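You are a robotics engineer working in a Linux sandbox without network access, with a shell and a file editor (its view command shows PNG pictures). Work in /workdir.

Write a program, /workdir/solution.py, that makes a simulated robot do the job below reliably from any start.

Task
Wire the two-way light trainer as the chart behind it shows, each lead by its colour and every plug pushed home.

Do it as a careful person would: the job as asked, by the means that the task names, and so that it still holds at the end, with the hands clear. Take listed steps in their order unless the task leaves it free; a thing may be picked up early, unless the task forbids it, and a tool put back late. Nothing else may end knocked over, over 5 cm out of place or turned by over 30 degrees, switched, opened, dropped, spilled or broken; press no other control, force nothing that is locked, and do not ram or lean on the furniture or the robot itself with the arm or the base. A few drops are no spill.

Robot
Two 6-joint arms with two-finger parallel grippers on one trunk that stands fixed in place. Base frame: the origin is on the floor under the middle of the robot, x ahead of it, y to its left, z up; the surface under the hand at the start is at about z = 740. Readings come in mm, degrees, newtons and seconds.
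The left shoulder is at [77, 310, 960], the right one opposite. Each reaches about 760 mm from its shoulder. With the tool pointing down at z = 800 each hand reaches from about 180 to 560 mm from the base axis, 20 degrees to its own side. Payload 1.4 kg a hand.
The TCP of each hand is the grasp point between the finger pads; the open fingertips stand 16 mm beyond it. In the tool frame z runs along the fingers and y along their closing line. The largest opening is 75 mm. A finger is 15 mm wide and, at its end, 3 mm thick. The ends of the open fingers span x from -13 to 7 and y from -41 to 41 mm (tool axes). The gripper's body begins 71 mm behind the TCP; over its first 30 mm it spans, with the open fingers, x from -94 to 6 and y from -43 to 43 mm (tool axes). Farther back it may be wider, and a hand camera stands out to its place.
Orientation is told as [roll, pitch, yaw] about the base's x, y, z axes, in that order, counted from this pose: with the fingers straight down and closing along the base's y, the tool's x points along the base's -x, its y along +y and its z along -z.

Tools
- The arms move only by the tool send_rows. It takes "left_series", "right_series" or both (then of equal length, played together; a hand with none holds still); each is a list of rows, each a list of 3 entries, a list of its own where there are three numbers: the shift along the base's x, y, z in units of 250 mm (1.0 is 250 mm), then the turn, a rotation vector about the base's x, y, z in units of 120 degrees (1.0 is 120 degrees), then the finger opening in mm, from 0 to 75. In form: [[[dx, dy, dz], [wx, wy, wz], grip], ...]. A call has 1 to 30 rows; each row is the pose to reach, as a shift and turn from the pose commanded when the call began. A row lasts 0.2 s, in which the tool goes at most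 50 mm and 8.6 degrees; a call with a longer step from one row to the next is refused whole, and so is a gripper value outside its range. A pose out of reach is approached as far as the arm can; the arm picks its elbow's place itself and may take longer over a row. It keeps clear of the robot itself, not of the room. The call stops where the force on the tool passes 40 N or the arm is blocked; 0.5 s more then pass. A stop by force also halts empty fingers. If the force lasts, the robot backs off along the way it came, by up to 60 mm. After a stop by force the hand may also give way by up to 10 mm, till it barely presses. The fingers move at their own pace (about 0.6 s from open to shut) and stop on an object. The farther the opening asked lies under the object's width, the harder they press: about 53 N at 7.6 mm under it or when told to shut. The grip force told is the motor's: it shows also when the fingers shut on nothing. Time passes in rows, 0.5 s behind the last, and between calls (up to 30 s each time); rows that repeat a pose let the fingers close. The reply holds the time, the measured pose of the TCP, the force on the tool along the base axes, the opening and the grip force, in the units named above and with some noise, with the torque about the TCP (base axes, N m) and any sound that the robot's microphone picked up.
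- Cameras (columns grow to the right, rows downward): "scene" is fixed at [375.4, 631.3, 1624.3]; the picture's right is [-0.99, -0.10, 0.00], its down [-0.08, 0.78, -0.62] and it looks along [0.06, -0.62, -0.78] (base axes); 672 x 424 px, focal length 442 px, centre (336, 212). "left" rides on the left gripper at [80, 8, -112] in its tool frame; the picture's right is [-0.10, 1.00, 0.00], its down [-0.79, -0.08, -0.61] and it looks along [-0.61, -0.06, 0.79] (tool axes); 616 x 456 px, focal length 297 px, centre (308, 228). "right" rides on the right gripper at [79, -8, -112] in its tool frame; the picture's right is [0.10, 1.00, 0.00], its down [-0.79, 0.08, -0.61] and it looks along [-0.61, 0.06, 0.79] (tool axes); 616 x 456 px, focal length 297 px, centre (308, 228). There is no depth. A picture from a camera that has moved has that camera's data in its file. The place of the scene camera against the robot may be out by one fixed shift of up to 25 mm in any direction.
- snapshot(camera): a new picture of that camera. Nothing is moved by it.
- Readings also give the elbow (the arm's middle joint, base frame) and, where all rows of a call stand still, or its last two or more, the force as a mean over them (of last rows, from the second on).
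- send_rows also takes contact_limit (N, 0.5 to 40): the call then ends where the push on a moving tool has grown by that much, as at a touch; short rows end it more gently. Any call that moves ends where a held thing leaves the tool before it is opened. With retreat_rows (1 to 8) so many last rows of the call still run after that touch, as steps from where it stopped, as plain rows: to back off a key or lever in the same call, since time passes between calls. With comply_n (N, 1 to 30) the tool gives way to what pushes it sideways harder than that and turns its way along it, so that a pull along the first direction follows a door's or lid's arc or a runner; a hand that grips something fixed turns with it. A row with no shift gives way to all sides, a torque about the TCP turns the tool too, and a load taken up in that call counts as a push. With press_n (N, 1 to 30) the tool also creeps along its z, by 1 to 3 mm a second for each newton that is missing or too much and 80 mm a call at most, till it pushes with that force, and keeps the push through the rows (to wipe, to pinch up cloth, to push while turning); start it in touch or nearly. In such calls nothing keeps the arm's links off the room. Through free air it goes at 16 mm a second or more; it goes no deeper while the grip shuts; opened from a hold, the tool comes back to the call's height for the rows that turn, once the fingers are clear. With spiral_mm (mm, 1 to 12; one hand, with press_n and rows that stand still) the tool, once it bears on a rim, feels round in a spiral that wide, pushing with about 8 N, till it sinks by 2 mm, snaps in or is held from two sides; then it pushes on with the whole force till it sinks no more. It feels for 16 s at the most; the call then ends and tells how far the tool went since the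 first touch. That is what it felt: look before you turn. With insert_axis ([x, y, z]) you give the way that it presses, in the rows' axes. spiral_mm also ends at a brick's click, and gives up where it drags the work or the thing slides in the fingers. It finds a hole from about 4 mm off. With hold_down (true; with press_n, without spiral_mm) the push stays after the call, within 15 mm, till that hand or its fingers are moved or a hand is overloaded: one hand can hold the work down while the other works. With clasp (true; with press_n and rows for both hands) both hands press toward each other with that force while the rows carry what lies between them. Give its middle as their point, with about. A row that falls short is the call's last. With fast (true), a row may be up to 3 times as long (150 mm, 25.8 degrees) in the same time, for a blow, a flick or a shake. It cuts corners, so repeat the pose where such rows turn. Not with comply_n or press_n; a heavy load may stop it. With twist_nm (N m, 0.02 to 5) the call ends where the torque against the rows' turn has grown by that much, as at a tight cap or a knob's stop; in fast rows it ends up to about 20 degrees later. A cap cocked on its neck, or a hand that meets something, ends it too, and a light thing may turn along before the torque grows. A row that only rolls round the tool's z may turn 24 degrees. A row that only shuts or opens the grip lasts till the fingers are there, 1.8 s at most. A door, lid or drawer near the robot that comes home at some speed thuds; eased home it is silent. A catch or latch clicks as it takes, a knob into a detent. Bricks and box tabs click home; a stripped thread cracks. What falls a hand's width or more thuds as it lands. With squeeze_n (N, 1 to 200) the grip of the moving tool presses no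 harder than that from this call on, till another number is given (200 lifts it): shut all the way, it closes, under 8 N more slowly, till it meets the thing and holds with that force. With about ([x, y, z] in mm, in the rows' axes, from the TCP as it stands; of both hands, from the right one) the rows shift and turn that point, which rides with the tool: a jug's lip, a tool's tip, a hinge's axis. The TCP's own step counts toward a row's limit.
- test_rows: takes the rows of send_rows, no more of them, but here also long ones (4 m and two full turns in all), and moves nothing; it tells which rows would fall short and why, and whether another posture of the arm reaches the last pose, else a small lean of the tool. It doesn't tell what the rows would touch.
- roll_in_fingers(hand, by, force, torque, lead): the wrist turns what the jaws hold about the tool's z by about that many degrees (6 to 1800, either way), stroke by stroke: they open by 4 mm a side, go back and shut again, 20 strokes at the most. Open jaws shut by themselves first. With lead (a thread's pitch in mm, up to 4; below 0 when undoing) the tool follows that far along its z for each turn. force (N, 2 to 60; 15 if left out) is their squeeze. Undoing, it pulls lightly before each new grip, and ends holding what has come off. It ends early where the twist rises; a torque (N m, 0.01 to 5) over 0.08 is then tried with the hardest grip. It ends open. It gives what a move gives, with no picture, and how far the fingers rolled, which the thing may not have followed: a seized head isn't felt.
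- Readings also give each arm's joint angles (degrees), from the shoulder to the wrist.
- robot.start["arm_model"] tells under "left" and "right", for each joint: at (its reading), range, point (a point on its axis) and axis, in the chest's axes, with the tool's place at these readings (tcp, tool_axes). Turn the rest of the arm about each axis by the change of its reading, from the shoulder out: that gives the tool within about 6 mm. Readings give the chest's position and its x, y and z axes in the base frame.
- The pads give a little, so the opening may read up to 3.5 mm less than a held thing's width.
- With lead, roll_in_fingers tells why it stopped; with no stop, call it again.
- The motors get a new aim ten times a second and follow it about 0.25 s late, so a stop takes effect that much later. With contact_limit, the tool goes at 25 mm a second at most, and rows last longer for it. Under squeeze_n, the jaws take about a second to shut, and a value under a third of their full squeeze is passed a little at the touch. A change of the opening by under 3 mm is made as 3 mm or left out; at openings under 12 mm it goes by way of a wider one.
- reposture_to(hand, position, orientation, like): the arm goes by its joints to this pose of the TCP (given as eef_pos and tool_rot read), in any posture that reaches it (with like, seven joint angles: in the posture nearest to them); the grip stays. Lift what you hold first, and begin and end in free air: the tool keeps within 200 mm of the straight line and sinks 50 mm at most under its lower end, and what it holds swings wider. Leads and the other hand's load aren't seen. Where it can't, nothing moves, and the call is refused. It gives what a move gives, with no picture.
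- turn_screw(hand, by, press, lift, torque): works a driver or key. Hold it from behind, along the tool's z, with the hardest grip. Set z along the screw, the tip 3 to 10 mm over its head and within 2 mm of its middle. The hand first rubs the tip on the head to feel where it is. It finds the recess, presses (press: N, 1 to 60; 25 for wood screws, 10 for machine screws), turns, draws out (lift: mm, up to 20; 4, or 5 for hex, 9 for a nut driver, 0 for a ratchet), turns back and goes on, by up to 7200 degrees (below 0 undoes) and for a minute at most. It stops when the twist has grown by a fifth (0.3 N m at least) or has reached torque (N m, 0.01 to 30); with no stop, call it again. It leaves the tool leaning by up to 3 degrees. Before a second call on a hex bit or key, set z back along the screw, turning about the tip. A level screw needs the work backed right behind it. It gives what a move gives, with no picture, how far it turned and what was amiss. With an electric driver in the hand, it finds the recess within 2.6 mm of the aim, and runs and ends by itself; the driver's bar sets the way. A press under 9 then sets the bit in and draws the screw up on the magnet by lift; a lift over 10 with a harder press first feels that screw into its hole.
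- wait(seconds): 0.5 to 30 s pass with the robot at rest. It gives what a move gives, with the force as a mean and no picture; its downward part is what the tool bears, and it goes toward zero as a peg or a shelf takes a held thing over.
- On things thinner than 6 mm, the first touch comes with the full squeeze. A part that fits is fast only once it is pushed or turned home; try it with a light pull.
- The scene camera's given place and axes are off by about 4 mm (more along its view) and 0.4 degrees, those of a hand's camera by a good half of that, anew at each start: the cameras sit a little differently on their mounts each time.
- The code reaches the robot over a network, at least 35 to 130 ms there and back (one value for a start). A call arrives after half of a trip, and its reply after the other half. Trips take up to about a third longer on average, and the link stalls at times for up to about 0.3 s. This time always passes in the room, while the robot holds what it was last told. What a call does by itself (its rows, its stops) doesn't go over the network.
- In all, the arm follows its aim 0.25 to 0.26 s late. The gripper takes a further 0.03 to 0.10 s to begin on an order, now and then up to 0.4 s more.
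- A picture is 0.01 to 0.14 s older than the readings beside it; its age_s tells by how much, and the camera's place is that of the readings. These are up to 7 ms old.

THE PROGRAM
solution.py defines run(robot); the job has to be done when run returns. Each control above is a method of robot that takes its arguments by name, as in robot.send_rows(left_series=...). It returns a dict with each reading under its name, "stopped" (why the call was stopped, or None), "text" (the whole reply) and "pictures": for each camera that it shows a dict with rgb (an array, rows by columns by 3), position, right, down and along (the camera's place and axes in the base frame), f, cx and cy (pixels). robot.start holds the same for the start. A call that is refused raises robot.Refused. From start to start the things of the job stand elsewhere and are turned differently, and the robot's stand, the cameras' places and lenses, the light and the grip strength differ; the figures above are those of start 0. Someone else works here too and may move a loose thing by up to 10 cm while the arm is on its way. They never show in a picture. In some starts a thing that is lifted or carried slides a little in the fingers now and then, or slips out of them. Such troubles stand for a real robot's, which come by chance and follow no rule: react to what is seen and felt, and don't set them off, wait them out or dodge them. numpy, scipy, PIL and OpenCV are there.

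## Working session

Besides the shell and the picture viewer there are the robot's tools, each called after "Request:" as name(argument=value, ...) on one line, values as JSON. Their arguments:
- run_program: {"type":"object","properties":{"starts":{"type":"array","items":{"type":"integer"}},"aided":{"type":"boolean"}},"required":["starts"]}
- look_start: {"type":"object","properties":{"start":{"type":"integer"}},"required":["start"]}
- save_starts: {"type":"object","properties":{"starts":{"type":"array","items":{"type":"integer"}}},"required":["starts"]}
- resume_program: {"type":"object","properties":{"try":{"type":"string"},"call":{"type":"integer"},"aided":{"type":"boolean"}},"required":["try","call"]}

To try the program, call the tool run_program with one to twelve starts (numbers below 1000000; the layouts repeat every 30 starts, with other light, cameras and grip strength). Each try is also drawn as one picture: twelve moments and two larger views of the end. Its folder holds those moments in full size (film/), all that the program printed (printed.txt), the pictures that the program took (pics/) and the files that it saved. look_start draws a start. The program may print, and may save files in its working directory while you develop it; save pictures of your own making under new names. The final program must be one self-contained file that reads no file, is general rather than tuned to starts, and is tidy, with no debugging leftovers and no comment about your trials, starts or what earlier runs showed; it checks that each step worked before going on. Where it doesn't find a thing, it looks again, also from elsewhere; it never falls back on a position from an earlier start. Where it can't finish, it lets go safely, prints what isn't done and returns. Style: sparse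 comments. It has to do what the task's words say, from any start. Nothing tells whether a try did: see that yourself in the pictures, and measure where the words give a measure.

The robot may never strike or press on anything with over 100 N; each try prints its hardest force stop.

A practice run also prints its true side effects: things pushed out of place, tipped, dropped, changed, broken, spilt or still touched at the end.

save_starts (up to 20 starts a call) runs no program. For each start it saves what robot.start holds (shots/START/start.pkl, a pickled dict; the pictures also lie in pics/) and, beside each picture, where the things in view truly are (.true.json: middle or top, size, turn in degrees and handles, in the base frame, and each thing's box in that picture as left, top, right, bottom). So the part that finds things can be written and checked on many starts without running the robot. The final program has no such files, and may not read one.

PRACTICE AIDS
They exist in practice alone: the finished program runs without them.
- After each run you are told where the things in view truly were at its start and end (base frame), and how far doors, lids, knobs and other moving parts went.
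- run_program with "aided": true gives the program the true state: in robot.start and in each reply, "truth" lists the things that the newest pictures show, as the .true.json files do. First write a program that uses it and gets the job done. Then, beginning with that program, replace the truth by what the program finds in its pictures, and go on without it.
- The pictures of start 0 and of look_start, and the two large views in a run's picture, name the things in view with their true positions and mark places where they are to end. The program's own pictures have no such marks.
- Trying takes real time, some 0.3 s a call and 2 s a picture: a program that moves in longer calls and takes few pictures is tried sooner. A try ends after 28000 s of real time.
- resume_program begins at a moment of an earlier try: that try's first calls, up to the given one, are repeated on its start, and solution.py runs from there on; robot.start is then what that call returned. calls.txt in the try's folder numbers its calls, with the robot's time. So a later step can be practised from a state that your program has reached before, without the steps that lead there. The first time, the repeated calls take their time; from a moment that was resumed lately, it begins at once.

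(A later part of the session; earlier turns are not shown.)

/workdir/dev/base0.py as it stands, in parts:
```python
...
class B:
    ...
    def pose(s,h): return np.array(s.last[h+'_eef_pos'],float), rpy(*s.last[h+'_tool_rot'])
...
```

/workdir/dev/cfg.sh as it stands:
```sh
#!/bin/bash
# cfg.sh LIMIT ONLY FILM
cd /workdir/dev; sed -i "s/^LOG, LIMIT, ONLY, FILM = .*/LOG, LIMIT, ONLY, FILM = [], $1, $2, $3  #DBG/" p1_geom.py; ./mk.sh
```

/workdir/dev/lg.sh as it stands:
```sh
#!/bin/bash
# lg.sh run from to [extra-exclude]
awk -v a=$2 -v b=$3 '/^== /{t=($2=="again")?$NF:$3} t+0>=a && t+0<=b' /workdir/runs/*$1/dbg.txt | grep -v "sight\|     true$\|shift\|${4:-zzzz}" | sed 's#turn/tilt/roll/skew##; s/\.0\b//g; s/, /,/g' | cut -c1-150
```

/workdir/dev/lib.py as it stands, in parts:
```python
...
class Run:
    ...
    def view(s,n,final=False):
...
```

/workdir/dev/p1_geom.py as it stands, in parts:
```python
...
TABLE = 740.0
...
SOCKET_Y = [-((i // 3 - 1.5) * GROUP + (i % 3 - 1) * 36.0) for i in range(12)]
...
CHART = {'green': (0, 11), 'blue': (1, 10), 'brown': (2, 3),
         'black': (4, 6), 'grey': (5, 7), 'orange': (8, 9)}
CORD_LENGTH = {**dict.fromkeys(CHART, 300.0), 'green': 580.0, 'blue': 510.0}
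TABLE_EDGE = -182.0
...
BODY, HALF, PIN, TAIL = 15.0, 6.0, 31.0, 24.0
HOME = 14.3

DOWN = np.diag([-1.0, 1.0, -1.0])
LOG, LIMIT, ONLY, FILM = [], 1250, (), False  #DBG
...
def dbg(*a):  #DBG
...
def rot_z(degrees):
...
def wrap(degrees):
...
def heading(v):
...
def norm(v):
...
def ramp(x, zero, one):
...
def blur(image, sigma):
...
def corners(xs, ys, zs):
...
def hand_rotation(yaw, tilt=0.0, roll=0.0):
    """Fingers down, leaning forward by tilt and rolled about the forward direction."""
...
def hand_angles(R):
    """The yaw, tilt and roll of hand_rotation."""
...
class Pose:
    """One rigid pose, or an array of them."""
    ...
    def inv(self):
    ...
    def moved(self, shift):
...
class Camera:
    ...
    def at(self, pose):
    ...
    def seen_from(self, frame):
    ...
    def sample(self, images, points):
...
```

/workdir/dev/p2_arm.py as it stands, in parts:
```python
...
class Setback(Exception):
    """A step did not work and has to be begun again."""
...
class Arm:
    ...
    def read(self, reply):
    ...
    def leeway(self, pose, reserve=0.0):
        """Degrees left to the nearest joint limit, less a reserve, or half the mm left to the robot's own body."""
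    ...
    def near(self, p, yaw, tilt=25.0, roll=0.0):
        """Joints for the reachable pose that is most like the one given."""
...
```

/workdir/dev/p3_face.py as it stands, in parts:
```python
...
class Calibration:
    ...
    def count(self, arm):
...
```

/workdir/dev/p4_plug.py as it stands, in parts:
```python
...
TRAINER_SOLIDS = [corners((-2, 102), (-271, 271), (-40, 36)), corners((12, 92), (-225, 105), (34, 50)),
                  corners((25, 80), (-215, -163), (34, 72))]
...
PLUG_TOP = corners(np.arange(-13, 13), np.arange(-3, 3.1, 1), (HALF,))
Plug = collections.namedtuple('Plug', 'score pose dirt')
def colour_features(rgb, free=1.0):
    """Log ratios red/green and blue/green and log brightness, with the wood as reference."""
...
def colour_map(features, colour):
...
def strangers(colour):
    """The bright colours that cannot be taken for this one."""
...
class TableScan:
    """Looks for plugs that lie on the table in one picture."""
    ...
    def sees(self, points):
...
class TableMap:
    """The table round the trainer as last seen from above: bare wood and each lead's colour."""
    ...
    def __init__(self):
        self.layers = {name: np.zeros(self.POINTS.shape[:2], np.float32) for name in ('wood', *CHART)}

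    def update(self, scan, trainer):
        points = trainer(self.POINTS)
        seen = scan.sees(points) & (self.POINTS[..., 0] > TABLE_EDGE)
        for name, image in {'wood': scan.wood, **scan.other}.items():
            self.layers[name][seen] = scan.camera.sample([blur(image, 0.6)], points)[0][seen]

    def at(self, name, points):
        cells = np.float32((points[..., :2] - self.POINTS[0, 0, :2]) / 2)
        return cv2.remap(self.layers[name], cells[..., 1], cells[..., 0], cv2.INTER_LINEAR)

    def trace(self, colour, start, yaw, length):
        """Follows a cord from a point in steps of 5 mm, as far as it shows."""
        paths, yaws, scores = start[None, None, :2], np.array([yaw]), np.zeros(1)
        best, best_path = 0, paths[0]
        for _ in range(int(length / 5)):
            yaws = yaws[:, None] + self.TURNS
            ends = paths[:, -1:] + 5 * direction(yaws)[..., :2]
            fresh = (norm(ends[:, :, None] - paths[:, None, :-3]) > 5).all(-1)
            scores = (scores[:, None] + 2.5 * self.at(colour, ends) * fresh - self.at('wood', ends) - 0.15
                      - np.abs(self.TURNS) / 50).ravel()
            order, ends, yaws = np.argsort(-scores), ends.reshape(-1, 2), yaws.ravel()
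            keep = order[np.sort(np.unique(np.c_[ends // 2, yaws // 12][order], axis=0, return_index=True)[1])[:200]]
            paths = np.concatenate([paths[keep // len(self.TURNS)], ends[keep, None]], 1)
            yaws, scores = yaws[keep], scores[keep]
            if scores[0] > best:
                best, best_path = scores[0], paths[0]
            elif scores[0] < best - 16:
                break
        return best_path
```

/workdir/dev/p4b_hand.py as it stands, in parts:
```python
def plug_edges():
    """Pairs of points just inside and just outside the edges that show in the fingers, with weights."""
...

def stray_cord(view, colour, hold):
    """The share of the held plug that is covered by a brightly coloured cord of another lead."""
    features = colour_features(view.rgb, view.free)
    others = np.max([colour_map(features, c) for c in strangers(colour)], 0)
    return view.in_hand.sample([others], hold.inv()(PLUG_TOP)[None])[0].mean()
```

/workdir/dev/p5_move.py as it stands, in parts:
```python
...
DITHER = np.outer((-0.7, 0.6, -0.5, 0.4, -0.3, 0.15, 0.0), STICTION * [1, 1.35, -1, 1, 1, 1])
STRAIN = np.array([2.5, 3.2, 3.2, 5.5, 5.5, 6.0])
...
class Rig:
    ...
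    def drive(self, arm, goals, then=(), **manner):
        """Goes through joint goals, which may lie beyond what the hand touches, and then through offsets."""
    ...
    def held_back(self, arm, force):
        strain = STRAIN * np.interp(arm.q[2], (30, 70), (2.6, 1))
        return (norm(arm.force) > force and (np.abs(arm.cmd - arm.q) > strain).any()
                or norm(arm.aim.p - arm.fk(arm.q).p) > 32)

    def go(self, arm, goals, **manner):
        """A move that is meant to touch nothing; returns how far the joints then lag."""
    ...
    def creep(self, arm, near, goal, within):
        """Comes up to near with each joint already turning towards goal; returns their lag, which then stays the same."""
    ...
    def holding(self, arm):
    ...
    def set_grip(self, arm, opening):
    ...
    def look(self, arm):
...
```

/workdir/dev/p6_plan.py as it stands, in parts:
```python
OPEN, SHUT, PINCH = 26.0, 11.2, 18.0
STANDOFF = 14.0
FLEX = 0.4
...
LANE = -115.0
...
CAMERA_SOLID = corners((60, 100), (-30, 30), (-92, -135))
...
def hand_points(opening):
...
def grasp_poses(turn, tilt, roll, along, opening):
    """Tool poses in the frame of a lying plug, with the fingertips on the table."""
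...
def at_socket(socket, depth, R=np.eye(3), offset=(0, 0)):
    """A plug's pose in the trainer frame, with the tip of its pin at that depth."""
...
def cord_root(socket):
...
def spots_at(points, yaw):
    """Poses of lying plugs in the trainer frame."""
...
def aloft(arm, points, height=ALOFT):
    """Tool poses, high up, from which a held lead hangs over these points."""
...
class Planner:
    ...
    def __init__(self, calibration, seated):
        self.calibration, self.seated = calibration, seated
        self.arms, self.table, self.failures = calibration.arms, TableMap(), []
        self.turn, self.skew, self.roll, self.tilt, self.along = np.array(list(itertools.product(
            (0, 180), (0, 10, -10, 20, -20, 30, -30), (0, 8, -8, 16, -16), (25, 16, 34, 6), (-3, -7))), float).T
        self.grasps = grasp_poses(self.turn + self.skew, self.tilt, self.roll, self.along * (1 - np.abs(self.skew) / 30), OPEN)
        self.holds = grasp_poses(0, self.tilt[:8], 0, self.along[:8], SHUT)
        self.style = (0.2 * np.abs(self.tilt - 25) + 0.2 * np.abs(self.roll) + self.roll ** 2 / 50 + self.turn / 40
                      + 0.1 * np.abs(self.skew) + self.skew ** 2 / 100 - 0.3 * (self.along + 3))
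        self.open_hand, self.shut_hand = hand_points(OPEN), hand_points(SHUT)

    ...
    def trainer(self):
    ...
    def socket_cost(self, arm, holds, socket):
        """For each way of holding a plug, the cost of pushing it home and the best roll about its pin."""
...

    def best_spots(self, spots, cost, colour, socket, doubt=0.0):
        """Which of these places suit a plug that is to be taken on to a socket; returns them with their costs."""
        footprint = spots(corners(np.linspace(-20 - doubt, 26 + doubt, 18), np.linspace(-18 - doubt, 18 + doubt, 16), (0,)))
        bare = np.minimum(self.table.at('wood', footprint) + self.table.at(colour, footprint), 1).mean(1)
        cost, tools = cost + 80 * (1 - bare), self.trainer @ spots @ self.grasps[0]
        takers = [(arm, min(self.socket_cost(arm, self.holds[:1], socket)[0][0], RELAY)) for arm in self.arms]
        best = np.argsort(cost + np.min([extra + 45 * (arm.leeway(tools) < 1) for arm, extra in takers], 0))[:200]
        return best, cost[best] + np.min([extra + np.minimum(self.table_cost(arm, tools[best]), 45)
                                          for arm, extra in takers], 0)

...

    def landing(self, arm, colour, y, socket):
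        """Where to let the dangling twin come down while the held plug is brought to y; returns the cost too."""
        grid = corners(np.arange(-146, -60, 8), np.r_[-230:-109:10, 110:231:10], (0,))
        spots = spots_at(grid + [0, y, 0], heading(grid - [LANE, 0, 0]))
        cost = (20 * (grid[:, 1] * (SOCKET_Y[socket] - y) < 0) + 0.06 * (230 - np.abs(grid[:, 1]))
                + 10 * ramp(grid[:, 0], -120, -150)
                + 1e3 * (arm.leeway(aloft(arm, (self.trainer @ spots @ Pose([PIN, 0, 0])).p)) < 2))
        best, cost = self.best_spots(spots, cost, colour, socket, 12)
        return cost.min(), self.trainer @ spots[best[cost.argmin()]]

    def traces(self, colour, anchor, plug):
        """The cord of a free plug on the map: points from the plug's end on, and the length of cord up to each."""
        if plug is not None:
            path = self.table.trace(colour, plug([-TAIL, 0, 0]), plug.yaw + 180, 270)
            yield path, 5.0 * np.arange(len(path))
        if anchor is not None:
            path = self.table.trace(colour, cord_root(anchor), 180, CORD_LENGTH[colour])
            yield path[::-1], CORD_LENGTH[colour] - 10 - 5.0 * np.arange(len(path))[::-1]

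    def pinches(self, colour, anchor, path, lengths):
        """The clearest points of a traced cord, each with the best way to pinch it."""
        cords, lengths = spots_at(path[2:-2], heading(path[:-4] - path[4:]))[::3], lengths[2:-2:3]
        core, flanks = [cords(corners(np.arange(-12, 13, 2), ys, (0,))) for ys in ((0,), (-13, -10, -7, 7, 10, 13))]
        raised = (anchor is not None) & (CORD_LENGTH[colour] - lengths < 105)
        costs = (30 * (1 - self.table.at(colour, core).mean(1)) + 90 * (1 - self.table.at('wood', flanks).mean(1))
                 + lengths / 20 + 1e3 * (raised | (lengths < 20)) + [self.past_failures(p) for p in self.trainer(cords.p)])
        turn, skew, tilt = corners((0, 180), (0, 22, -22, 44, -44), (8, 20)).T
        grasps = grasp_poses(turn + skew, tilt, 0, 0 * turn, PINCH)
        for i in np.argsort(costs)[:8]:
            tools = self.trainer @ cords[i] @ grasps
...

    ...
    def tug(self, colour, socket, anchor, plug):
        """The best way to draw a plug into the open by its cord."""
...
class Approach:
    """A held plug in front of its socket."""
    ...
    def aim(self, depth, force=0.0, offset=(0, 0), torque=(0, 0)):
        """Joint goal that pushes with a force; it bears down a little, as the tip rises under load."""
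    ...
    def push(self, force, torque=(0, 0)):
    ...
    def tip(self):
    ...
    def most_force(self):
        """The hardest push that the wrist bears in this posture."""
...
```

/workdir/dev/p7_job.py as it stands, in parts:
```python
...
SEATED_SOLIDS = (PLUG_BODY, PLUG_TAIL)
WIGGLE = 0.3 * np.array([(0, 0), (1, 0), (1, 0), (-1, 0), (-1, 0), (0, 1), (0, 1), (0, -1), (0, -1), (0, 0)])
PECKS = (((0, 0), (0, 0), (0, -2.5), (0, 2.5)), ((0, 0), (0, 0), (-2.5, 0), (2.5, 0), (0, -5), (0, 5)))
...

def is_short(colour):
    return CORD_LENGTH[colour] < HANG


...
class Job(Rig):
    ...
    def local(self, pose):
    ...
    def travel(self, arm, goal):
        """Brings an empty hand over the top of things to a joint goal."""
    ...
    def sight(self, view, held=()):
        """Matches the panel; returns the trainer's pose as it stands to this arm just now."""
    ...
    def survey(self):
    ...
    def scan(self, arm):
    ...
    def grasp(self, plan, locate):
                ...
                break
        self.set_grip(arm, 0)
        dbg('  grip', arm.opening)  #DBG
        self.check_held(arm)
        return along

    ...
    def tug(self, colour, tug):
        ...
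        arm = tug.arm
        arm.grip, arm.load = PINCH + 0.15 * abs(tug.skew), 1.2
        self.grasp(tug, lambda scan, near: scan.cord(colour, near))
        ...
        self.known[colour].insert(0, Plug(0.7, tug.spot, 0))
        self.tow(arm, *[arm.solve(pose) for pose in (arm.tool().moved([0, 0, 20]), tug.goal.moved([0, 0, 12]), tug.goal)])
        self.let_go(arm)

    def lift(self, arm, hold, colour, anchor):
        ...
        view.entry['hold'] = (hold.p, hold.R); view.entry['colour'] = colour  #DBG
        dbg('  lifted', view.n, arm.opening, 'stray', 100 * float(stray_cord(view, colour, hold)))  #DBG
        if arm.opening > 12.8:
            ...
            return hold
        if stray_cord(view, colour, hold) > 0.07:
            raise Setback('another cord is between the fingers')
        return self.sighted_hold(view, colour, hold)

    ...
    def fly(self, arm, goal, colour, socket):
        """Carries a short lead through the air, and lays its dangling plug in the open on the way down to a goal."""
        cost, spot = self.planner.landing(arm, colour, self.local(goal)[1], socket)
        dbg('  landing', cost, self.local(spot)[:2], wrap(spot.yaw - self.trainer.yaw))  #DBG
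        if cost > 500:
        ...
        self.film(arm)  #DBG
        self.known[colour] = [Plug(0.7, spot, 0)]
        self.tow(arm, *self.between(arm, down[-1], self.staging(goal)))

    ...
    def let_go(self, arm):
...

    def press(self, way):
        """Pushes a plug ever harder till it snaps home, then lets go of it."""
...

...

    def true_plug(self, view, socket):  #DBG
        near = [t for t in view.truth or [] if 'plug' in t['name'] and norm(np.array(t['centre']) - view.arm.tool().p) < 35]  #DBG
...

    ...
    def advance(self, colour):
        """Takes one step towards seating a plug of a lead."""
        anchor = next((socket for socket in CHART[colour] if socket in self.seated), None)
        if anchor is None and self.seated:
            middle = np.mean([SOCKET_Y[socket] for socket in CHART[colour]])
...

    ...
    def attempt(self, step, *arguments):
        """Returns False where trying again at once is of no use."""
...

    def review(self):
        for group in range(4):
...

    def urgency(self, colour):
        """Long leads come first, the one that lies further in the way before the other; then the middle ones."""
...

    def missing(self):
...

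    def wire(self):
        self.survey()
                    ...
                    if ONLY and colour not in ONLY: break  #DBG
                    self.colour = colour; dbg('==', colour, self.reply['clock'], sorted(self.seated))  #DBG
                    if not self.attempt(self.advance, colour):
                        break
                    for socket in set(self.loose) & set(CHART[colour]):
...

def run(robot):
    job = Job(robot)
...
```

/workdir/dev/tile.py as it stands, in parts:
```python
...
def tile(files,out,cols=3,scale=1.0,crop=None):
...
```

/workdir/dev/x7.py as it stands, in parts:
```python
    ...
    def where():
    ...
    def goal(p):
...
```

```bash
cd /workdir/dev && ./lg.sh 023_start2 500 547 "crept\|hold" | cut -c1-120; ./lg.sh 023_start2 1140 1250 "crept\|hold" | cut -c1-120; cat t_trace.py | head -40
```

```text
== black 514.8 [0,1,6,10,11]
  scan 60 black true [-63,46,80]
  scan 61 black 0.38/0.72@[-80,51,68] 0.34/0.59@[-137,-66,-131] true [-63,46,80]
  scan 62 black true [-63,46,80]
  scan 63 black true [-63,46,80]
  scan 64 black true [-63,46,80]
  scan 65 black true [-63,46,80]
  scan 66 black true [-63,46,80]
 plan black 4 left 0 0 86.0999984741211 [-137.3,-65.6] -130.9  0 25 0 0 True
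 tug 49.2 left [-66.9,116.2] [-167.2,4.9] [-90.5,120.6] 56.5
  SETBACK the lead is not where it was
== black 546.2 [0,1,6,10,11]
  scan 68 black true [-63,46,80]
  scan 69 black 0.41/0.74@[-81,50,68] 0.34/0.58@[-138,-65,-131] true [-63,46,80]
  scan 70 black true [-63,46,80]
  scan 71 black true [-63,46,80]
  scan 72 black true [-63,46,80]
  scan 73 black true [-63,46,80]
  scan 74 black true [-63,46,80]
 plan black 4 left 0 0 84.80000305175781 [-137.5,-65] -131.1  0 25 0 0 True
 tug 58.2 right [-72.8,90.1] [-95.1,-122.3] [-56.1,35.5] 75.9
  SETBACK the lead is not where it was
== black 1148 [0,1,2,3,5,6,7,8,9,10,11]
  scan 139 black 0.50/0.72@[-200,-195,109] 0.31/0.32@[-86,49,80] true [-69,44,76]
  scan 140 black 0.50/0.16@[-85,47,78] true [-69,44,76]
 plan black 4 right 6.8 6.8 20.200000762939453 [-84.9,47.5] 77.9  0 25 0 0 True
 tug 16.1 left [-120.8,-31.8] [-142.2,-98.3] [-107.9,-10.9] 68.5
  touch [1,-2.4,0.3] gap 1.1 F [-0.5,0.4,3.5]
  grip 1.3
  !! caught [2.6,1.4,-1.6,1.1,-4.6,-0.1] F [5.3,3.1,0.4]
  SETBACK a lead is caught
== black 1178.1 [0,1,2,3,5,6,7,8,9,10,11]
  !! lag [-0.5,-2.4,6,-2.4,-0.7,0.1] q [42.9,59.9,31.7,83.1,91.4,42.9] F [-2.4,0.7,-0.2]
  scan 142 black 0.32/0.06@[-84,42,78] true [-74,37,78]
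  scan 143 black 0.53/0.13@[-88,41,79] true [-74,37,78]
 plan black 4 right 6.5 6.5 9.5 [-88.4,41.5] 78.7  0 25 0 0 True
  scan 144 black 0.58/0.21@[-88,43,80] true [-74,37,78]
  touch [2.6,-1.1,0.6] gap 0.6 F [-2.3,-1.6,6.4]
  grip 11
  lifted 145 11 stray 1.3
  seen [-16.3,-1.5,0.9] [([-28.2,-5.5,1.4],-1,90)]
   met (0,0) [3.7,-1.5,-1.7] F [-5.3,-2.5,0.4]
   tried [6.9,-2.9,-0.7] F [-13.1,0.1,4.4]
   met (0,0) [-0.2,-2.4,-3.9] F [-5.6,-1.4,1.2]
   tried [2.6,-3.7,-4.1] F [-10.4,2.1,1.3]
   met (0,-2.5) [-0.3,-1.2,-3.6] F [-7.2,-2.3,0.6]
   tried [2.6,-2.4,-4] F [-8.1,1.9,1.6]
   met (0,2.5) [4.2,-1,1.7] F [-2.5,1.1,1.2]

TimeoutError

END 1250.8 [4] MB 212 cpu 85
from t_dirt import *
ims=[]
for name,tmax in (('14',60),('5',60),('9',700),('25',700),('3',900),('27',800)):
    r=Run('015_start'+name); m=TableMap(); plugs={}
    ns=[n for n,e in r.snaps.items() if e['by']=='inspect' and e['clock']<tmax]
    if tmax>100: ns=ns[-3:]
    for n in ns:
        v=r.view(n); m.update(scan_of(v),v.trainer)
        for c,_,_,f in v.entry.get('scans',[]):
            for s,p,y in f:
                if s>0.5: plugs.setdefault(c,[]).append(v.trainer.inv()@lying(p[0],p[1],y))
    COL=dict(green=(0,200,0),blue=(255,80,0),brown=(30,50,120),black=(0,0,0),grey=(200,200,200),orange=(0,120,255))
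    im=np.full(m.POINTS.shape,90,np.float32)
    for c,col in dict(wood=(130,190,220),**COL).items():
        a=m.layers[c][...,None]; im=im*(1-a)+a*np.array(col)
    im=cv2.resize(im.astype(np.uint8),None,fx=2,fy=2)
    t0=time.time()
    def draw(path,col):
        cv2.polylines(im,[np.int32(np.c_[path[:,1]+560,path[:,0]+200])],False,col,1); cv2.circle(im,(int(path[-1,1]+560),int(path[-1,0]+200)),4,col,1)
    for c in CHART:
        for p in plugs.get(c,[])[-1:]:
            draw(m.trace(c,p([-TAIL,0,0]),p.yaw+180,260),(255,0,255))
        ks=[k for k in CHART[c] if k in v.entry['seated']]
        if len(ks)==1: draw(m.trace(c,np.array([-42.,SOCKET_Y[ks[0]]]),180,CORD_LENGTH[c]),(0,0,255))
    print(name,ns,round(time.time()-t0,1))
    ims.append(im[:400][::-1,::-1])
cv2.imwrite('t.png',np.vstack([np.hstack(ims[i:i+2]) for i in (0,2,4)])[:, :][::1])
```

```bash
cd /workdir/dev && cat > t_map2.py <<'EOF'
from lib import *
def scan_of(v):
    hidden=[v.trainer(s) for s in TRAINER_SOLIDS+[at_socket(k,HOME)(s) for k in v.entry['seated'] for s in SEATED_SOLIDS]]
    return TableScan(v.rgb,v.camera,v.free,hidden)
COL=dict(green=(0,200,0),blue=(255,80,0),brown=(30,50,120),black=(0,0,0),grey=(200,200,200),orange=(0,120,255))
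def mapim(r,nmax,colour=None):
    m=TableMap()
    ns=[n for n,e in r.snaps.items() if e['by']=='inspect' and n<=nmax]
    for n in ns[-16:]:
        v=r.view(n); m.update(scan_of(v),v.trainer)
    im=np.full(m.POINTS.shape,90,np.float32)
    for c,col in dict(wood=(130,190,220),**COL).items():
        a=m.layers[c][...,None]; im=im*(1-a)+a*np.array(col)
    im=cv2.resize(im.astype(np.uint8),None,fx=2,fy=2)
    if colour:
        ks=[k for k in CHART[colour] if k in v.entry['seated']]
        if len(ks)==1:
            path=m.trace(colour,cord_root(ks[0]),180,CORD_LENGTH[colour])
            cv2.polylines(im,[np.int32(np.c_[path[:,1]+560,path[:,0]+200])],False,(0,0,255),1)
    return im[::-1,::-1].copy(),m,v
if __name__=='__main__':
    r=Run(sys.argv[1])
    ims=[mapim(r,int(n),sys.argv[2])[0][-260:,200:920] for n in sys.argv[3:]]
    cv2.imwrite('t.png',cv2.resize(np.vstack(ims),None,fx=1.6,fy=1.6))
EOF
python3 t_map2.py 023_start2 black 51 66
```

```text
(no output)
```

View /workdir/dev/t.png

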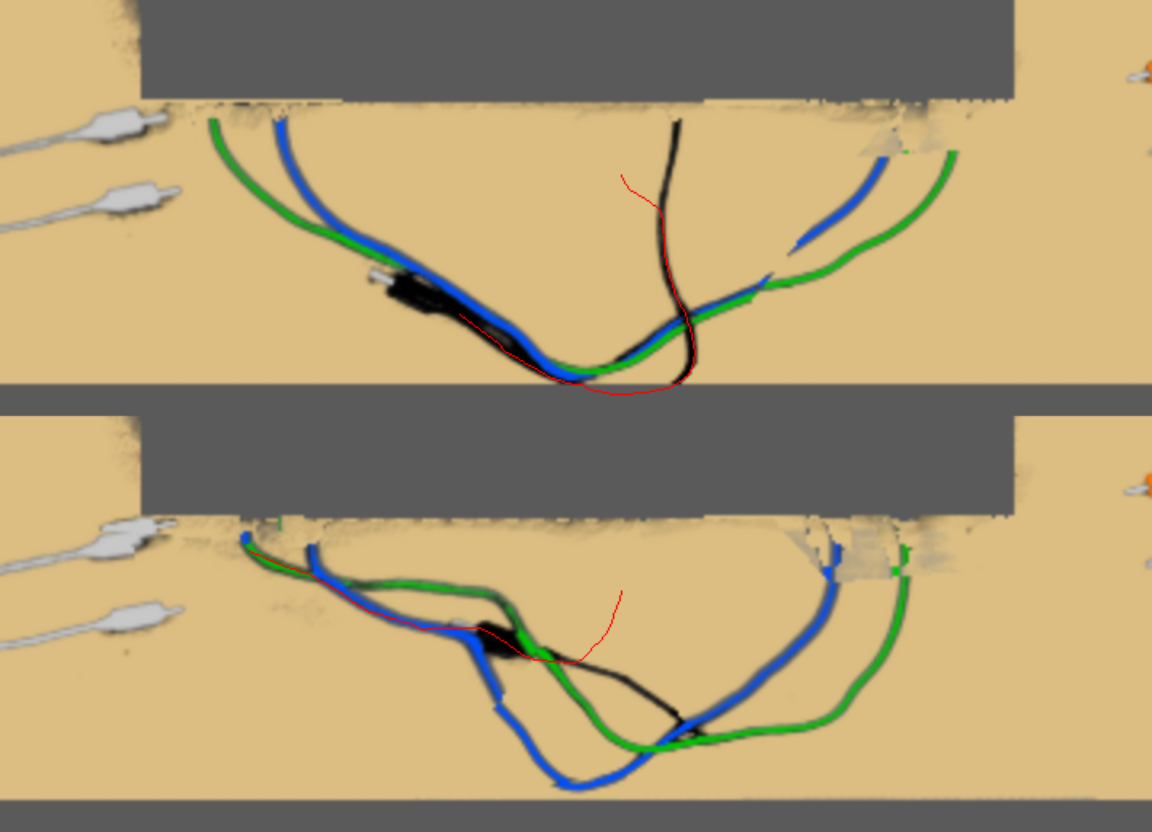

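```bash
cd /workdir/dev && ./lg.sh 023_start17 640 668 "crept\|hold" | cut -c1-140; python3 - <<'EOF'
from lib import *
r=Run('023_start17')
ns=[n for n,e in r.snaps.items() if 640<e['clock']<668]; print(ns, r.snaps[ns[0]]['place'])
im=cv2.imread(glob.glob(r.dir+'/pics/000*scene*.png')[0]); 
ims=[cv2.resize(im[::-1,::-1],(616,456))]+[cv2.imread(r.files[n-1])[::-1,::-1].copy() for n in ns[:3]]
tile(ims,'t.png',2,1.0)
EOF
```

```text
== grey 641.5 [0,1,4,6,10,11]
  scan 74 grey true [-83,61,-14] [-86,47,-7]
  scan 75 grey true [-83,61,-14] [-86,47,-7]
  scan 76 grey true [-83,61,-14] [-86,47,-7]
  scan 77 grey 0.58/0.00@[-187,-194,91] true [-83,61,-14] [-86,47,-7]
 tug 500
  SETBACK no plug within reach was found
== brown 660 [0,1,4,6,10,11]
  !! lag [-0,2.4,-3.9,2.1,0.1,0.4] q [14.8,53.4,45.7,78.6,90.9,60.4] F [-4.4,-2,-1.8]
  scan 80 brown 0.60/0.00@[66,327,-87] true [117,329,-87] [71,327,-87]
 tug 500
  SETBACK no plug within reach was found
== orange 667.3 [0,1,4,6,10,11]
  scan 83 orange 0.83/0.00@[13,-322,83] 0.80/0.00@[-33,-316,84] true [-27,-313,84] [20,-319,83]
 plan orange 8 right 17.6 8.5 0 [-33,-316.1] 83.7  0 16 0 -10 True
  scan 84 orange 0.82/0.04@[-33,-315,84] 0.73/0.08@[14,-322,84] true [-27,-313,84] [20,-319,83]
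  touch [-1.2,-0.1,2.8] gap 2.8 F [-0.6,1.6,11.6]
  grip 11.2
  lifted 85 11.2 stray 0
  landing 25 [-74,-329] -79.9
  seen [-17.9,0,-0.1] [([-35.1,3,0.3],0,90)]
   met (0,0) [5.9,-0.4,-0.5] F [-3.3,-0.1,0.5]
   tried [13.9,-0.3,0.2] F [-13.6,0.8,4.4]
   push 17 [15.7,0.2,0.8] F [-18.3,-0.2,3] False
   push 22 [17,0.6,1.2] F [-23.2,-0.3,3.3] False
   push 22.6 [16.9,0.7,1.1] F [-22.6,-0.4,3.8] False
   push 22.6 [17,0.7,1.1] F [-25.3,-1.4,3.8] False
   eased [9.9,0.3,-0.3] F [1.1,-0.2,-0.9]
  SETBACK no arm reaches the socket
[72, 73, 74, 75, 76, 77, 78, 79, 80] [ 381.7 -413.8  780.9  -44.9]
```

View /workdir/dev/t.png

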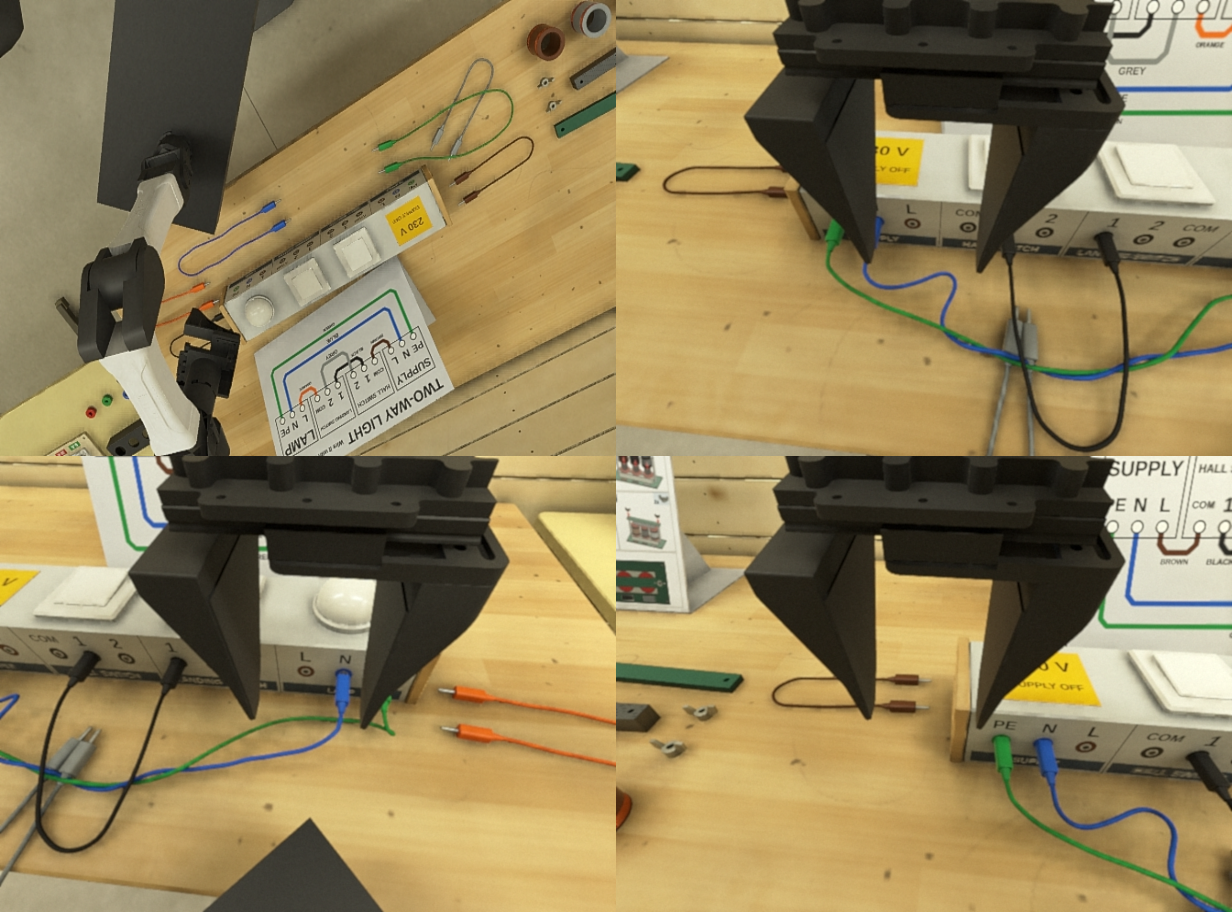

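```bash
cd /workdir/dev && cat /workdir/runs/023*/dbg.txt | grep -v "crept\|scan\|sight" | grep -B1 -A2 "stopped in row" | cut -c1-90 | sed 's/\.0\b//g; s/, /,/g'; ./lg.sh 023_start4 300 350 "crept\|hold\|scan" | cut -c1-130;  ./lg.sh 023_start5 185 200 "crept\|hold\|scan"| cut -c1-130; ./lg.sh 023_start14 325 330 "crept\|hold\|scan"| cut -c1-130; ./lg.sh 023_start1 340 345 "crept\|hold\|scan"| cut -c1-130; ./lg.sh 023_start14 480 485 "hold\|scan"| cut -c1-130
```

```text
   met (0,5) [0,0.6,1.4] F [-4.5,0.6,-0.6]
  !! 885.9 stopped in row 5 (right hand): the force on the tool passed its limit at 40 N (
   tried [-8.1,0.5,-1.7] F [-0.6,-0.8,0.3]
  setback with plug: the pin does not find the socket
--
   push 26 [23.3,-0.2,0.8] F [-30.9,1.8,1.9] False
  !! 508.4 stopped in row 7 (left hand): the force on the tool passed its limit at 40 N (t
   push 30 [14.8,0.6,-0.3] F [-5.2,3.6,2] False
   eased [14.2,0.3,-0.2] F [-3.8,2.2,5.4]
--
   push 26 [18.3,2.7,3] F [-36.1,5.6,2.7] False
  !! 685.2 stopped in row 6 (left hand): the force on the tool passed its limit at 40 N (t
   push 30 [10.6,1,1.8] F [-2.1,1.7,-3.7] False
   eased [11.6,0.3,1.1] F [-2.7,1,3.7]
--
   push 26 [17.1,3.8,-1.2] F [-27.5,-0.4,1.2] False
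  !! 1101.2 stopped in row 7 (left hand): the force on the tool passed its limit at 40 N (
   push 30 [7.6,0.9,-2.8] F [-1.2,0,-5.1] False
   eased [8.1,0.2,-1.7] F [-0,-0.5,3.1]
== black 303.6 [0,1,10,11]
 plan black 6 right 13.8 13.8 9.899999618530273 [132.4,-352.6] 91.5  0 25 -16 -10 True
  !! lag [-0.4,2.2,-4.2,2,-0.8,-0.6] q [-28.2,74,31,65.7,61.1,-108.8] F [-3.8,1.7,-0.3]
  !! lag [-0.3,-3.1,9,-4.7,-0.5,-0.2] q [-28.5,81,17.2,71.7,60.4,-108.8] F [-1.2,1.3,1.1]
  !! lag [-0.3,-1.3,3.5,-1.9,-0.5,-0.2] q [-28.4,75.5,31,64.7,60.4,-108.6] F [1.7,-0.2,-0.5]
  !! lag [-0.5,-1.9,5.6,-2.6,-0.7,-0.4] q [-28.3,77.8,23.5,68.2,60.6,-108.3] F [-0.8,0.8,0.8]
  !! lag [-0.2,-0.9,5.1,-2.6,-0.5,-0.1] q [-28.7,76.3,26,67.5,60.1,-109] F [0.7,-1,0.6]
  touch [-1.3,0.7,-0.9] gap -1.3 F [0.2,-1.1,7.9]
  grip 11.2
  lifted 46 11.1 stray 0
  landing 2.7 [-122,203] 91.7
  !! caught [-0.2,-3.8,6.1,-3.7,-0.8,0.8] F [4.1,-2.1,2.1]
  setback with plug: a lead is caught
  rest 28.9 [-56,-324,0]
  SETBACK a lead is caught
== blue 186.7 [0,11]
 plan blue 1 right 9.9 6.9 13.600000381469727 [-88.1,-186.1] 71  0 34 0 0 True
  touch [3.2,-4.4,-0.9] gap -1.1 F [-1.9,-2.7,8.2]
  grip 11
  lifted 32 11 stray 44.9
  setback with plug: another cord is between the fingers
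  rest 5.7 [-128,-180,-60]
  !! caught [1.1,0.6,0.3,5.9,-2.6,1.7] F [3.5,-3,-2.8]
  SETBACK a lead is caught
== black 326.7 [0,1,10,11]
 plan black 6 right 8.3 8.3 0 [122.2,-337.9] 76.9  0 25 -16 0 True
  !! lag [-0.1,-1.7,5.6,-3.5,0.3,-0.2] q [-9.2,70.1,28.7,65.7,65.3,-83.9] F [0.7,0,0.5]
  touch [1.9,0.5,-0.6] gap -0.6 F [-1.8,-0.7,4.6]
  grip 10.9
  lifted 48 10.9 stray 0
  landing 6.5 [-66,103] 69.3
  !! caught [0,0.8,-7.8,4.3,1.3,0.1] F [-3.3,1.5,-1.8]
  setback with plug: a lead is caught
  rest 26.8 [-56,-306,0]
  !! caught [0.1,-2.8,-1.3,1.1,1.2,-0.2] F [3.9,-0.7,-0.6]
  SETBACK a lead is caught
== black 342.3 [0,1,10,11]
 plan black 6 right 27.9 25.3 5.900000095367432 [84.9,-360.6] 112.2  0 16 -16 -30 True
 tug 500
  !! lag [-0.4,0.8,-3.1,2.3,-0.4,-0.5] q [-24.5,77,27,65.7,72.3,-107.8] F [2.8,-1.4,-0.4]
  !! lag [-0.4,-2.2,5.3,-2.3,-0.5,-0.5] q [-24.4,80.2,18.2,70,72.6,-107.8] F [-0.9,1.4,0.7]
  touch [1.8,-1.9,-3.2] gap -4.2 F [0,0.3,4.9]
  SETBACK a pose is out of reach
== grey 480.7 [0,1,4,6,10,11]
 plan grey 7 left 1.8 1.8 19.799999237060547 [41.3,306.3] -80.9  0 34 0 0 True
    crept 2 [1.1,0.2,0.9]
  touch [0.1,0.1,-1.2] gap -1.2 F [-1,0.1,4.2]
  grip 10.9
  lifted 64 10.9 stray 0
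  landing 4.1 [-122,167] 91.7
  seen [-15.6,-0.5,4] [([-43.4,-12.6,2],-1,90)]
  setback with plug: the hand does not come into line
  rest 2.1 [-56,-90,0]
    crept 2 [1.4,-1.1,2.8]
  SETBACK the hand does not come into line
```

```bash
cd /workdir/dev && python3 - <<'EOF'
from lib import *
r=Run('023_start17'); e=r.snaps[80]; a=r.arms['right']; a.errors=e['errors']
for tilt in (25,34,40,44,48):
    d=np.arange(400,720,5.)
    P=Pose(a.base*[1,1,0]+np.outer(d,[1,0,0])+[0,0,TABLE+HALF],np.tile(np.eye(3),(len(d),1,1)))@grasp_poses(0,tilt,0,0,OPEN)
    ok=d[a.leeway(P)>1]; low=P[0](hand_points(OPEN))[:,2]-TABLE; cam=P[0](CAMERA_SOLID)[:,2].min()-TABLE
    print(tilt,ok.max(),round(cam))
T=Pose(e['place'][:3],rot_z(e['place'][3]))
for p in ([66,327,0],[112,329,0],[66,360,0],[66,380,0]): print(T(p),norm((T(p)-a.base)[:2]),heading(T(p)-a.base))
EOF
```

```text
25 595.0 59
34 635.0 38
40 660.0 24
44 675.0 14
48 690.0 4
[ 659.2 -228.6  780.9] 603.2236145854417 6.806440616219283
[ 693.2 -259.6  780.9] 634.2743355475674 3.6568737847741564
[ 682.5 -205.2  780.9] 629.4461414306222 8.66938838075885
[ 696.6 -191.   780.9] 645.641212850148 9.724143952766955
```

```bash
cd /workdir/dev && mkdir -p old/b23 && cp p*_*.py old/b23/ && python3 - <<'EOF'
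import re
def sub(f,a,b,n=1):
    s=open(f).read(); assert s.count(a)>=1,(f,a); open(f,'w').write(s.replace(a,b) if n==0 else s.replace(a,b,n))
# press
s=open('p7_job.py').read()
i,j=s.index('    def press(self, way):'),s.index('    def true_plug(')
s=s[:i]+'''    def shove(self, way, stages):
        """Pushes ever harder, rocking the plug, till it snaps in; then eases off and returns its depth."""
        arm = way.arm

        def rock(force, torques):
            force = min(force, way.most_force())
            stopped = self.drive(arm, [way.push(force, torque) for torque in torques], step=25)
            dbg('   push', force, way.tip(), 'F', arm.force @ way.frame.R, np.abs(torques).max(0), self.snapped)  #DBG
            return stopped

        stopped, force = None, 17
        for force, torques in () if self.snapped else stages:
            stopped = rock(force, torques)
            if stopped or self.snapped:
                break
        snapped = self.snapped
        if snapped and not stopped:
            rock(max(force + 2, 22), 0.4 * WIGGLE)
        depth = 2.5 + (HOME if snapped else min(way.tip()[0] - FLEX * norm(arm.force), HOME))
        self.drive(arm, [way.aim(depth + 2, min(5, norm(arm.force))), way.aim(depth)], DITHER, step=25)
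        dbg('   eased', way.tip(), 'F', arm.force @ way.frame.R)  #DBG
        return self.shove(way, ()) if self.snapped and not snapped else way.tip()[0]

    def press(self, way):
        """Pushes a started plug home and lets go of it. A new grip frees one that binds."""
        arm = way.arm
        depth = self.shove(way, [(17, 0.3 * WIGGLE), (20, 0.8 * WIGGLE[:7]), (20, 0.7 * WIGGLE[6:])])
        if not self.snapped and depth < 7:
            self.drive(arm, [way.aim(-5), way.aim(-STANDOFF - 4)], step=15)
            raise Setback('the plug has not gone in')
        if not self.snapped:
            dbg('   regrip')  #DBG
            self.set_grip(arm, 18)
            self.take_seated(way)
            depth = self.shove(way, [(17, 0.3 * WIGGLE), (22, 0.5 * WIGGLE), (27, 0.5 * WIGGLE)])
        self.seated[way.socket] = colour_of(way.socket)
        self.loose.pop(way.socket, None)
        if not self.snapped:
            self.loose[way.socket] = np.clip(depth - 2, 9, LATCH)
        self.let_go(arm)

    def take_seated(self, way):
        self.set_grip(way.arm, 0)
        self.look(way.arm)  #DBG
        if not self.holding(way.arm):
            self.seated.pop(way.socket, None)
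            self.loose.pop(way.socket, None)
            raise Setback('the plug has left its socket')

    def press_again(self, socket):
        """Takes hold of a plug that is not yet home, with the hand leaning as far as it can for a harder push."""
        tilts = np.array([46, 38, 30, 22, 14])
        holds = grasp_poses(0, tilts, 0, 0 * tilts - 2, SHUT).moved([0, 0, -1.5])
        options = [(cost - tilts[i], arm, holds[i], roll) for arm in self.planner.arms
                   for i, (cost, roll) in enumerate(zip(*self.planner.socket_cost(arm, holds, socket)))]
        cost, arm, hold, roll = min(options, key=lambda option: option[0])
        if not np.isfinite(cost):
            raise Setback('no arm reaches the socket')
        way, depth = Approach(arm, self.trainer, hold, socket, roll), self.loose[socket]
        dbg('== again', socket, arm.side, cost, depth, way.most_force(), self.reply['clock'])  #DBG
        arm.grip, arm.load = OPEN, 9.5
        self.travel(arm, way.aim(depth, offset=(0, 30)))
        way.frame = self.sight(self.look(arm)) or self.trainer
        goals = [way.aim(depth, offset=(0, height)) for height in (22, 16, 10, 5, 0)]
        self.go(arm, goals[1:] + self.creep(arm, goals[0], goals[-1], 2.5))
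        self.take_seated(way)
        self.snapped = depth > LATCH
        self.press(way)

'''+s[j:]
i,j=s.index('    def review(self):'),s.index('    def urgency(')
s=s[:i]+'''    def review(self, sockets):
        """Measures how deep three plugs side by side sit, and notes those that are not home."""
        for x, z, tilt in ((-35, 88, 22), (-25, 100, 14)):
            tool = self.trainer @ Pose([x, SOCKET_Y[sockets[1]], z], hand_rotation(0, tilt))
            arm = max(self.planner.arms, key=lambda a: min(a.leeway(tool), 15) + (a is self.busy))
            arm.grip = 75
            self.travel(arm, arm.near(tool.p, *hand_angles(tool.R)))
            view = self.look(arm)
            frame = self.sight(view)
            if frame:
                for socket in set(sockets) & set(self.seated):
                    gap = plug_gap(view, frame, at_socket(socket, HOME), colour_of(socket))
                    dbg('  gap', socket, gap)  #DBG
                    self.loose.pop(socket, None)
                    if gap > 0.75:
                        self.loose[socket] = HOME - gap
                return

'''+s[j:]
i,j=s.index('    def wire(self):'),s.index('def run(robot)')
s=s[:i]+'''    def connect(self, colour):
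        self.planner.failures.clear()
        for _ in range(9):
            if ONLY and colour not in ONLY: return  #DBG
            self.colour = colour  #DBG
            for socket in set(self.loose) & set(CHART[colour]):
                self.attempt(self.press_again, socket)
            if set(CHART[colour]) <= set(self.seated) or not self.attempt(self.advance, colour):
                return

    def wire(self):
        self.survey()
        for _ in range(5):
            for colour in sorted(CHART, key=self.urgency):
                self.connect(colour)
            for first in range(0, 12, 3):
                self.attempt(self.review, range(first, first + 3))
            if ONLY: return  #DBG
            if not self.missing():
                return


'''+s[j:]
s=s.replace("""        anchor = next((socket for socket in CHART[colour] if socket in self.seated), None)
""","""        dbg('==', colour, self.reply['clock'], sorted(self.seated))  #DBG
        anchor = next((socket for socket in CHART[colour] if socket in self.seated), None)
""")
s=s.replace("WIGGLE = 0.3 * np.array([(0, 0), (1, 0), (1, 0), (-1, 0), (-1, 0), (0, 1), (0, 1), (0, -1), (0, -1), (0, 0)])",
"WIGGLE = np.array([(0, 0), (1, 0), (1, 0), (0, 0), (-1, 0), (-1, 0), (0, 0), (0, 1), (0, 1), (0, 0), (0, -1), (0, -1), (0, 0)])")
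s=s.replace('''def is_short(colour):''','''def colour_of(socket):
    return next(colour for colour in CHART if socket in CHART[colour])


def is_short(colour):''')
s=s.replace("for pose in (arm.tool().moved([0, 0, 20]), tug.goal.moved([0, 0, 12]), tug.goal)])","for pose in (arm.tool().moved([0, 0, 25]), tug.goal.moved([0, 0, 25]), tug.goal)])")
s=s.replace("""        if stray_cord(view, colour, hold) > 0.07:
""","""        # The cord of a finished lead may ride along between the fingers.
        if any(cover(view, other, hold) > 0.07 for other in strangers(colour) if not set(CHART[other]) <= set(self.seated)):
""")
s=s.replace("100 * float(stray_cord(view, colour, hold)))","[int(100 * cover(view, c, hold)) for c in strangers(colour)])")
s=s.replace("arm.grip, arm.load = PINCH + 0.15 * abs(tug.skew), 1.2","arm.grip, arm.load = PINCH + tug.skew ** 2 / 250, 1.0")
s=s.replace("""        self.set_grip(arm, 0)
        dbg('  grip', arm.opening)  #DBG
""","""        self.planner.table.age()
        self.set_grip(arm, 0)
        dbg('  grip', arm.opening)  #DBG
""")
s=s.replace("""        cost, spot = self.planner.landing(arm, colour, self.local(goal)[1], socket)
        dbg('  landing', cost, self.local(spot)[:2], wrap(spot.yaw - self.trainer.yaw))  #DBG""","""        cost, spot, rest = self.planner.landing(arm, colour, self.local(goal)[1], socket)
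        dbg('  landing', cost, self.local(rest)[:2], wrap(spot.yaw - self.trainer.yaw))  #DBG""")
s=s.replace("self.known[colour] = [Plug(0.7, spot, 0)]","self.known[colour] = [Plug(0.7, rest, 0)]")
open('p7_job.py','w').write(s)
sub('p1_geom.py','HOME = 14.3\n','HOME, LATCH = 14.3, 12.6\n')
s=open('p4b_hand.py').read()
i=s.index('def stray_cord(')
s=s[:i]+'''def cover(view, colour, hold):
    """The share of the held plug's top that shows a colour."""
    image = colour_map(colour_features(view.rgb, view.free), colour)
    return view.in_hand.sample([image], hold.inv()(PLUG_TOP)[None])[0].mean()


def plug_gap(view, trainer, home, colour):
    """How far a plug stands out from its place in a socket; one that does not show counts as far out."""
    camera = view.camera.seen_from(trainer)
    if camera.sample([colour_map(colour_features(view.rgb, view.free), colour)], home(PLUG_TOP)[None])[0].mean() < 0.65:
        return 4.0
    image = np.log(blur(view.rgb.astype(np.float32), 0.5) + 12)
    points, normals, weights = plug_edges()
    points = points + np.outer(np.where(weights == 0.3, 0.5, 2.0), [1, 0, 0])
    gaps = np.arange(-0.6, 8, 0.1)
    inner, outer = [camera.sample([image], home.moved(np.outer(gaps, [-1, 0, 0]))(points + d * normals))[0] for d in (-0.6, 0.6)]
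    contrast = norm(inner - outer)
    return gaps[(contrast / (contrast + 0.3))[:, normals[:, 0] != 0].sum(1).argmax()]
'''
open('p4b_hand.py','w').write(s)
# map
sub('p4_plug.py','''for name in ('wood', *CHART)}

    def update(self, scan, trainer):
        points = trainer(self.POINTS)
        seen = scan.sees(points) & (self.POINTS[..., 0] > TABLE_EDGE)
''','''for name in ('wood', *CHART)}
        self.age()

    def age(self):
        self.range = np.full(self.POINTS.shape[:2], np.inf)

    def update(self, scan, trainer):
        """Takes over what a scan shows, unless it was seen from much closer since anything was moved."""
        points = trainer(self.POINTS)
        distance = norm(points - scan.camera.pose.p)
        seen = scan.sees(points) & (self.POINTS[..., 0] > TABLE_EDGE) & (distance < self.range + 40)
        self.range[seen] = np.minimum(self.range, distance)[seen]
''')
sub('p4_plug.py','''            scores = (scores[:, None] + 2.5 * self.at(colour, ends) * fresh - self.at('wood', ends) - 0.15
''','''            own = self.at(colour, ends) * fresh - 0.5 * sum(self.at(other, ends) for other in strangers(colour))
            scores = (scores[:, None] + 2.5 * own - self.at('wood', ends) - 0.15
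''')
# planner
sub('p6_plan.py','(25, 16, 34, 6), (-3, -7))), float).T','(25, 16, 34, 6, 42), (-3, -7))), float).T')
sub('p6_plan.py','grasp_poses(0, self.tilt[:8], 0, self.along[:8], SHUT)','grasp_poses(0, self.tilt[:10], 0, self.along[:10], SHUT)')
sub('p6_plan.py','corners((0, 180), (0, 22, -22, 44, -44), (8, 20)).T','corners((0, 180), (0, 22, -22, 44, -44, 58, -58), (8, 20, 32, 42)).T')
sub('p6_plan.py',"for i in np.argsort(costs)[:8]:","for i in np.argsort(costs)[:12]:")
s=open('p6_plan.py').read()
i,j=s.index('    def landing('),s.index('    def traces(')
s=s[:i]+'''    def landing(self, arm, colour, y, socket):
        """Where to let the dangling twin down while the held plug is brought to y: the cost, the aim and where it ends."""
        grid = corners(np.arange(-130, -53, 8), np.r_[-230:-89:10, 90:231:10], (0,))
        spots = spots_at(grid + [0, y, 0], heading(grid - [LANE, 0, 0]))
        # It hangs back towards the robot, and is dragged along where the cord runs out.
        drag = np.outer(np.clip(grid[:, 1], -140, 140) - grid[:, 1], [0, 0.6, 0])
        rests = spots.moved(drag + [-20, 0, 0])
        cost = (20 * (grid[:, 1] * (SOCKET_Y[socket] - y) < 0) + 0.03 * (230 - np.abs(grid[:, 1]))
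                + 10 * ramp(grid[:, 0], -105, -135) + 40 * self.clutter(rests.moved(drag), colour, 8)
                + 1e3 * (arm.leeway(aloft(arm, (self.trainer @ spots @ Pose([PIN, 0, 0])).p)) < 2))
        best, cost = self.best_spots(rests, cost, colour, socket, 10)
        i = best[cost.argmin()]
        return cost.min(), self.trainer @ spots[i], self.trainer @ rests[i]

'''+s[j:]
s=s.replace('''    def best_spots(self, spots, cost, colour, socket, doubt=0.0):
        """Which of these places suit a plug that is to be taken on to a socket; returns them with their costs."""
        footprint = spots(corners(np.linspace(-20 - doubt, 26 + doubt, 18), np.linspace(-18 - doubt, 18 + doubt, 16), (0,)))
        bare = np.minimum(self.table.at('wood', footprint) + self.table.at(colour, footprint), 1).mean(1)
        cost, tools = cost + 80 * (1 - bare), self.trainer @ spots @ self.grasps[0]
''','''    def clutter(self, spots, colour, doubt):
        footprint = spots(corners(np.linspace(-20 - doubt, 26 + doubt, 18), np.linspace(-18 - doubt, 18 + doubt, 16), (0,)))
        return 1 - np.minimum(self.table.at('wood', footprint) + self.table.at(colour, footprint), 1).mean(1)

    def best_spots(self, spots, cost, colour, socket, doubt=0.0):
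        """Which of these places suit a plug that is to be taken on to a socket; returns them with their costs."""
        cost, tools = cost + 80 * self.clutter(spots, colour, doubt), self.trainer @ spots @ self.grasps[0]
''')
open('p6_plan.py','w').write(s)
sub('p5_move.py','''        strain = STRAIN * np.interp(arm.q[2], (30, 70), (2.6, 1))
        return (norm(arm.force) > force and (np.abs(arm.cmd - arm.q) > strain).any()
''','''        stretch = np.interp(arm.q[2], (30, 70), (1, 0))
        return (norm(arm.force) > force + 3.5 * stretch and (np.abs(arm.cmd - arm.q) > STRAIN * (1 + 1.6 * stretch)).any()
''')
EOF
./cfg.sh 2200 "()" False
cat > t_gap.py <<'EOF'
from lib import *
out=collections.defaultdict(list)
for d in sorted(glob.glob('/workdir/runs/%s*'%sys.argv[1])):
    if not os.path.isdir(d) or 'start17' in d: continue
    r=Run(d.split('/')[-1])
    for n,e in r.snaps.items():
        if e['by'] in('review',) and 'sight' in e:
            v=r.view(n); frame=v.camera.pose@Pose(*e['sight'][:2]).inv()
            for s in range(12):
                if abs(SOCKET_Y[s]-e['sight'][0][1])>60: continue
                col=colour_of(s); g=plug_gap(v,frame,at_socket(s,HOME),col)
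                ts=[t['centre'][0]%50 for t in e['truth'] or [] if t['name']==col+' plug' and abs(v.trainer.inv()(np.array(t['centre'],float))[1]-SOCKET_Y[s])<25 and 776<t['centre'][2]<784 and t['centre'][0]>450]
                out[ts[0] if ts else -1].append(round(g,1))
for c,g in out.items(): print(c,len(g),np.percentile(g,[0,10,50,90,100]).round(2).tolist())
EOF
python3 t_gap.py 023
```

```text
1829 ../solution.py
-1 15 [-0.2, -0.06, 0.2, 1.6, 4.0]
13.0 57 [-0.4, -0.2, 0.0, 0.34, 0.5]
12.0 11 [0.0, 0.1, 0.6, 1.1, 1.1]
11.0 1 [1.1, 1.1, 1.1, 1.1, 1.1]
```

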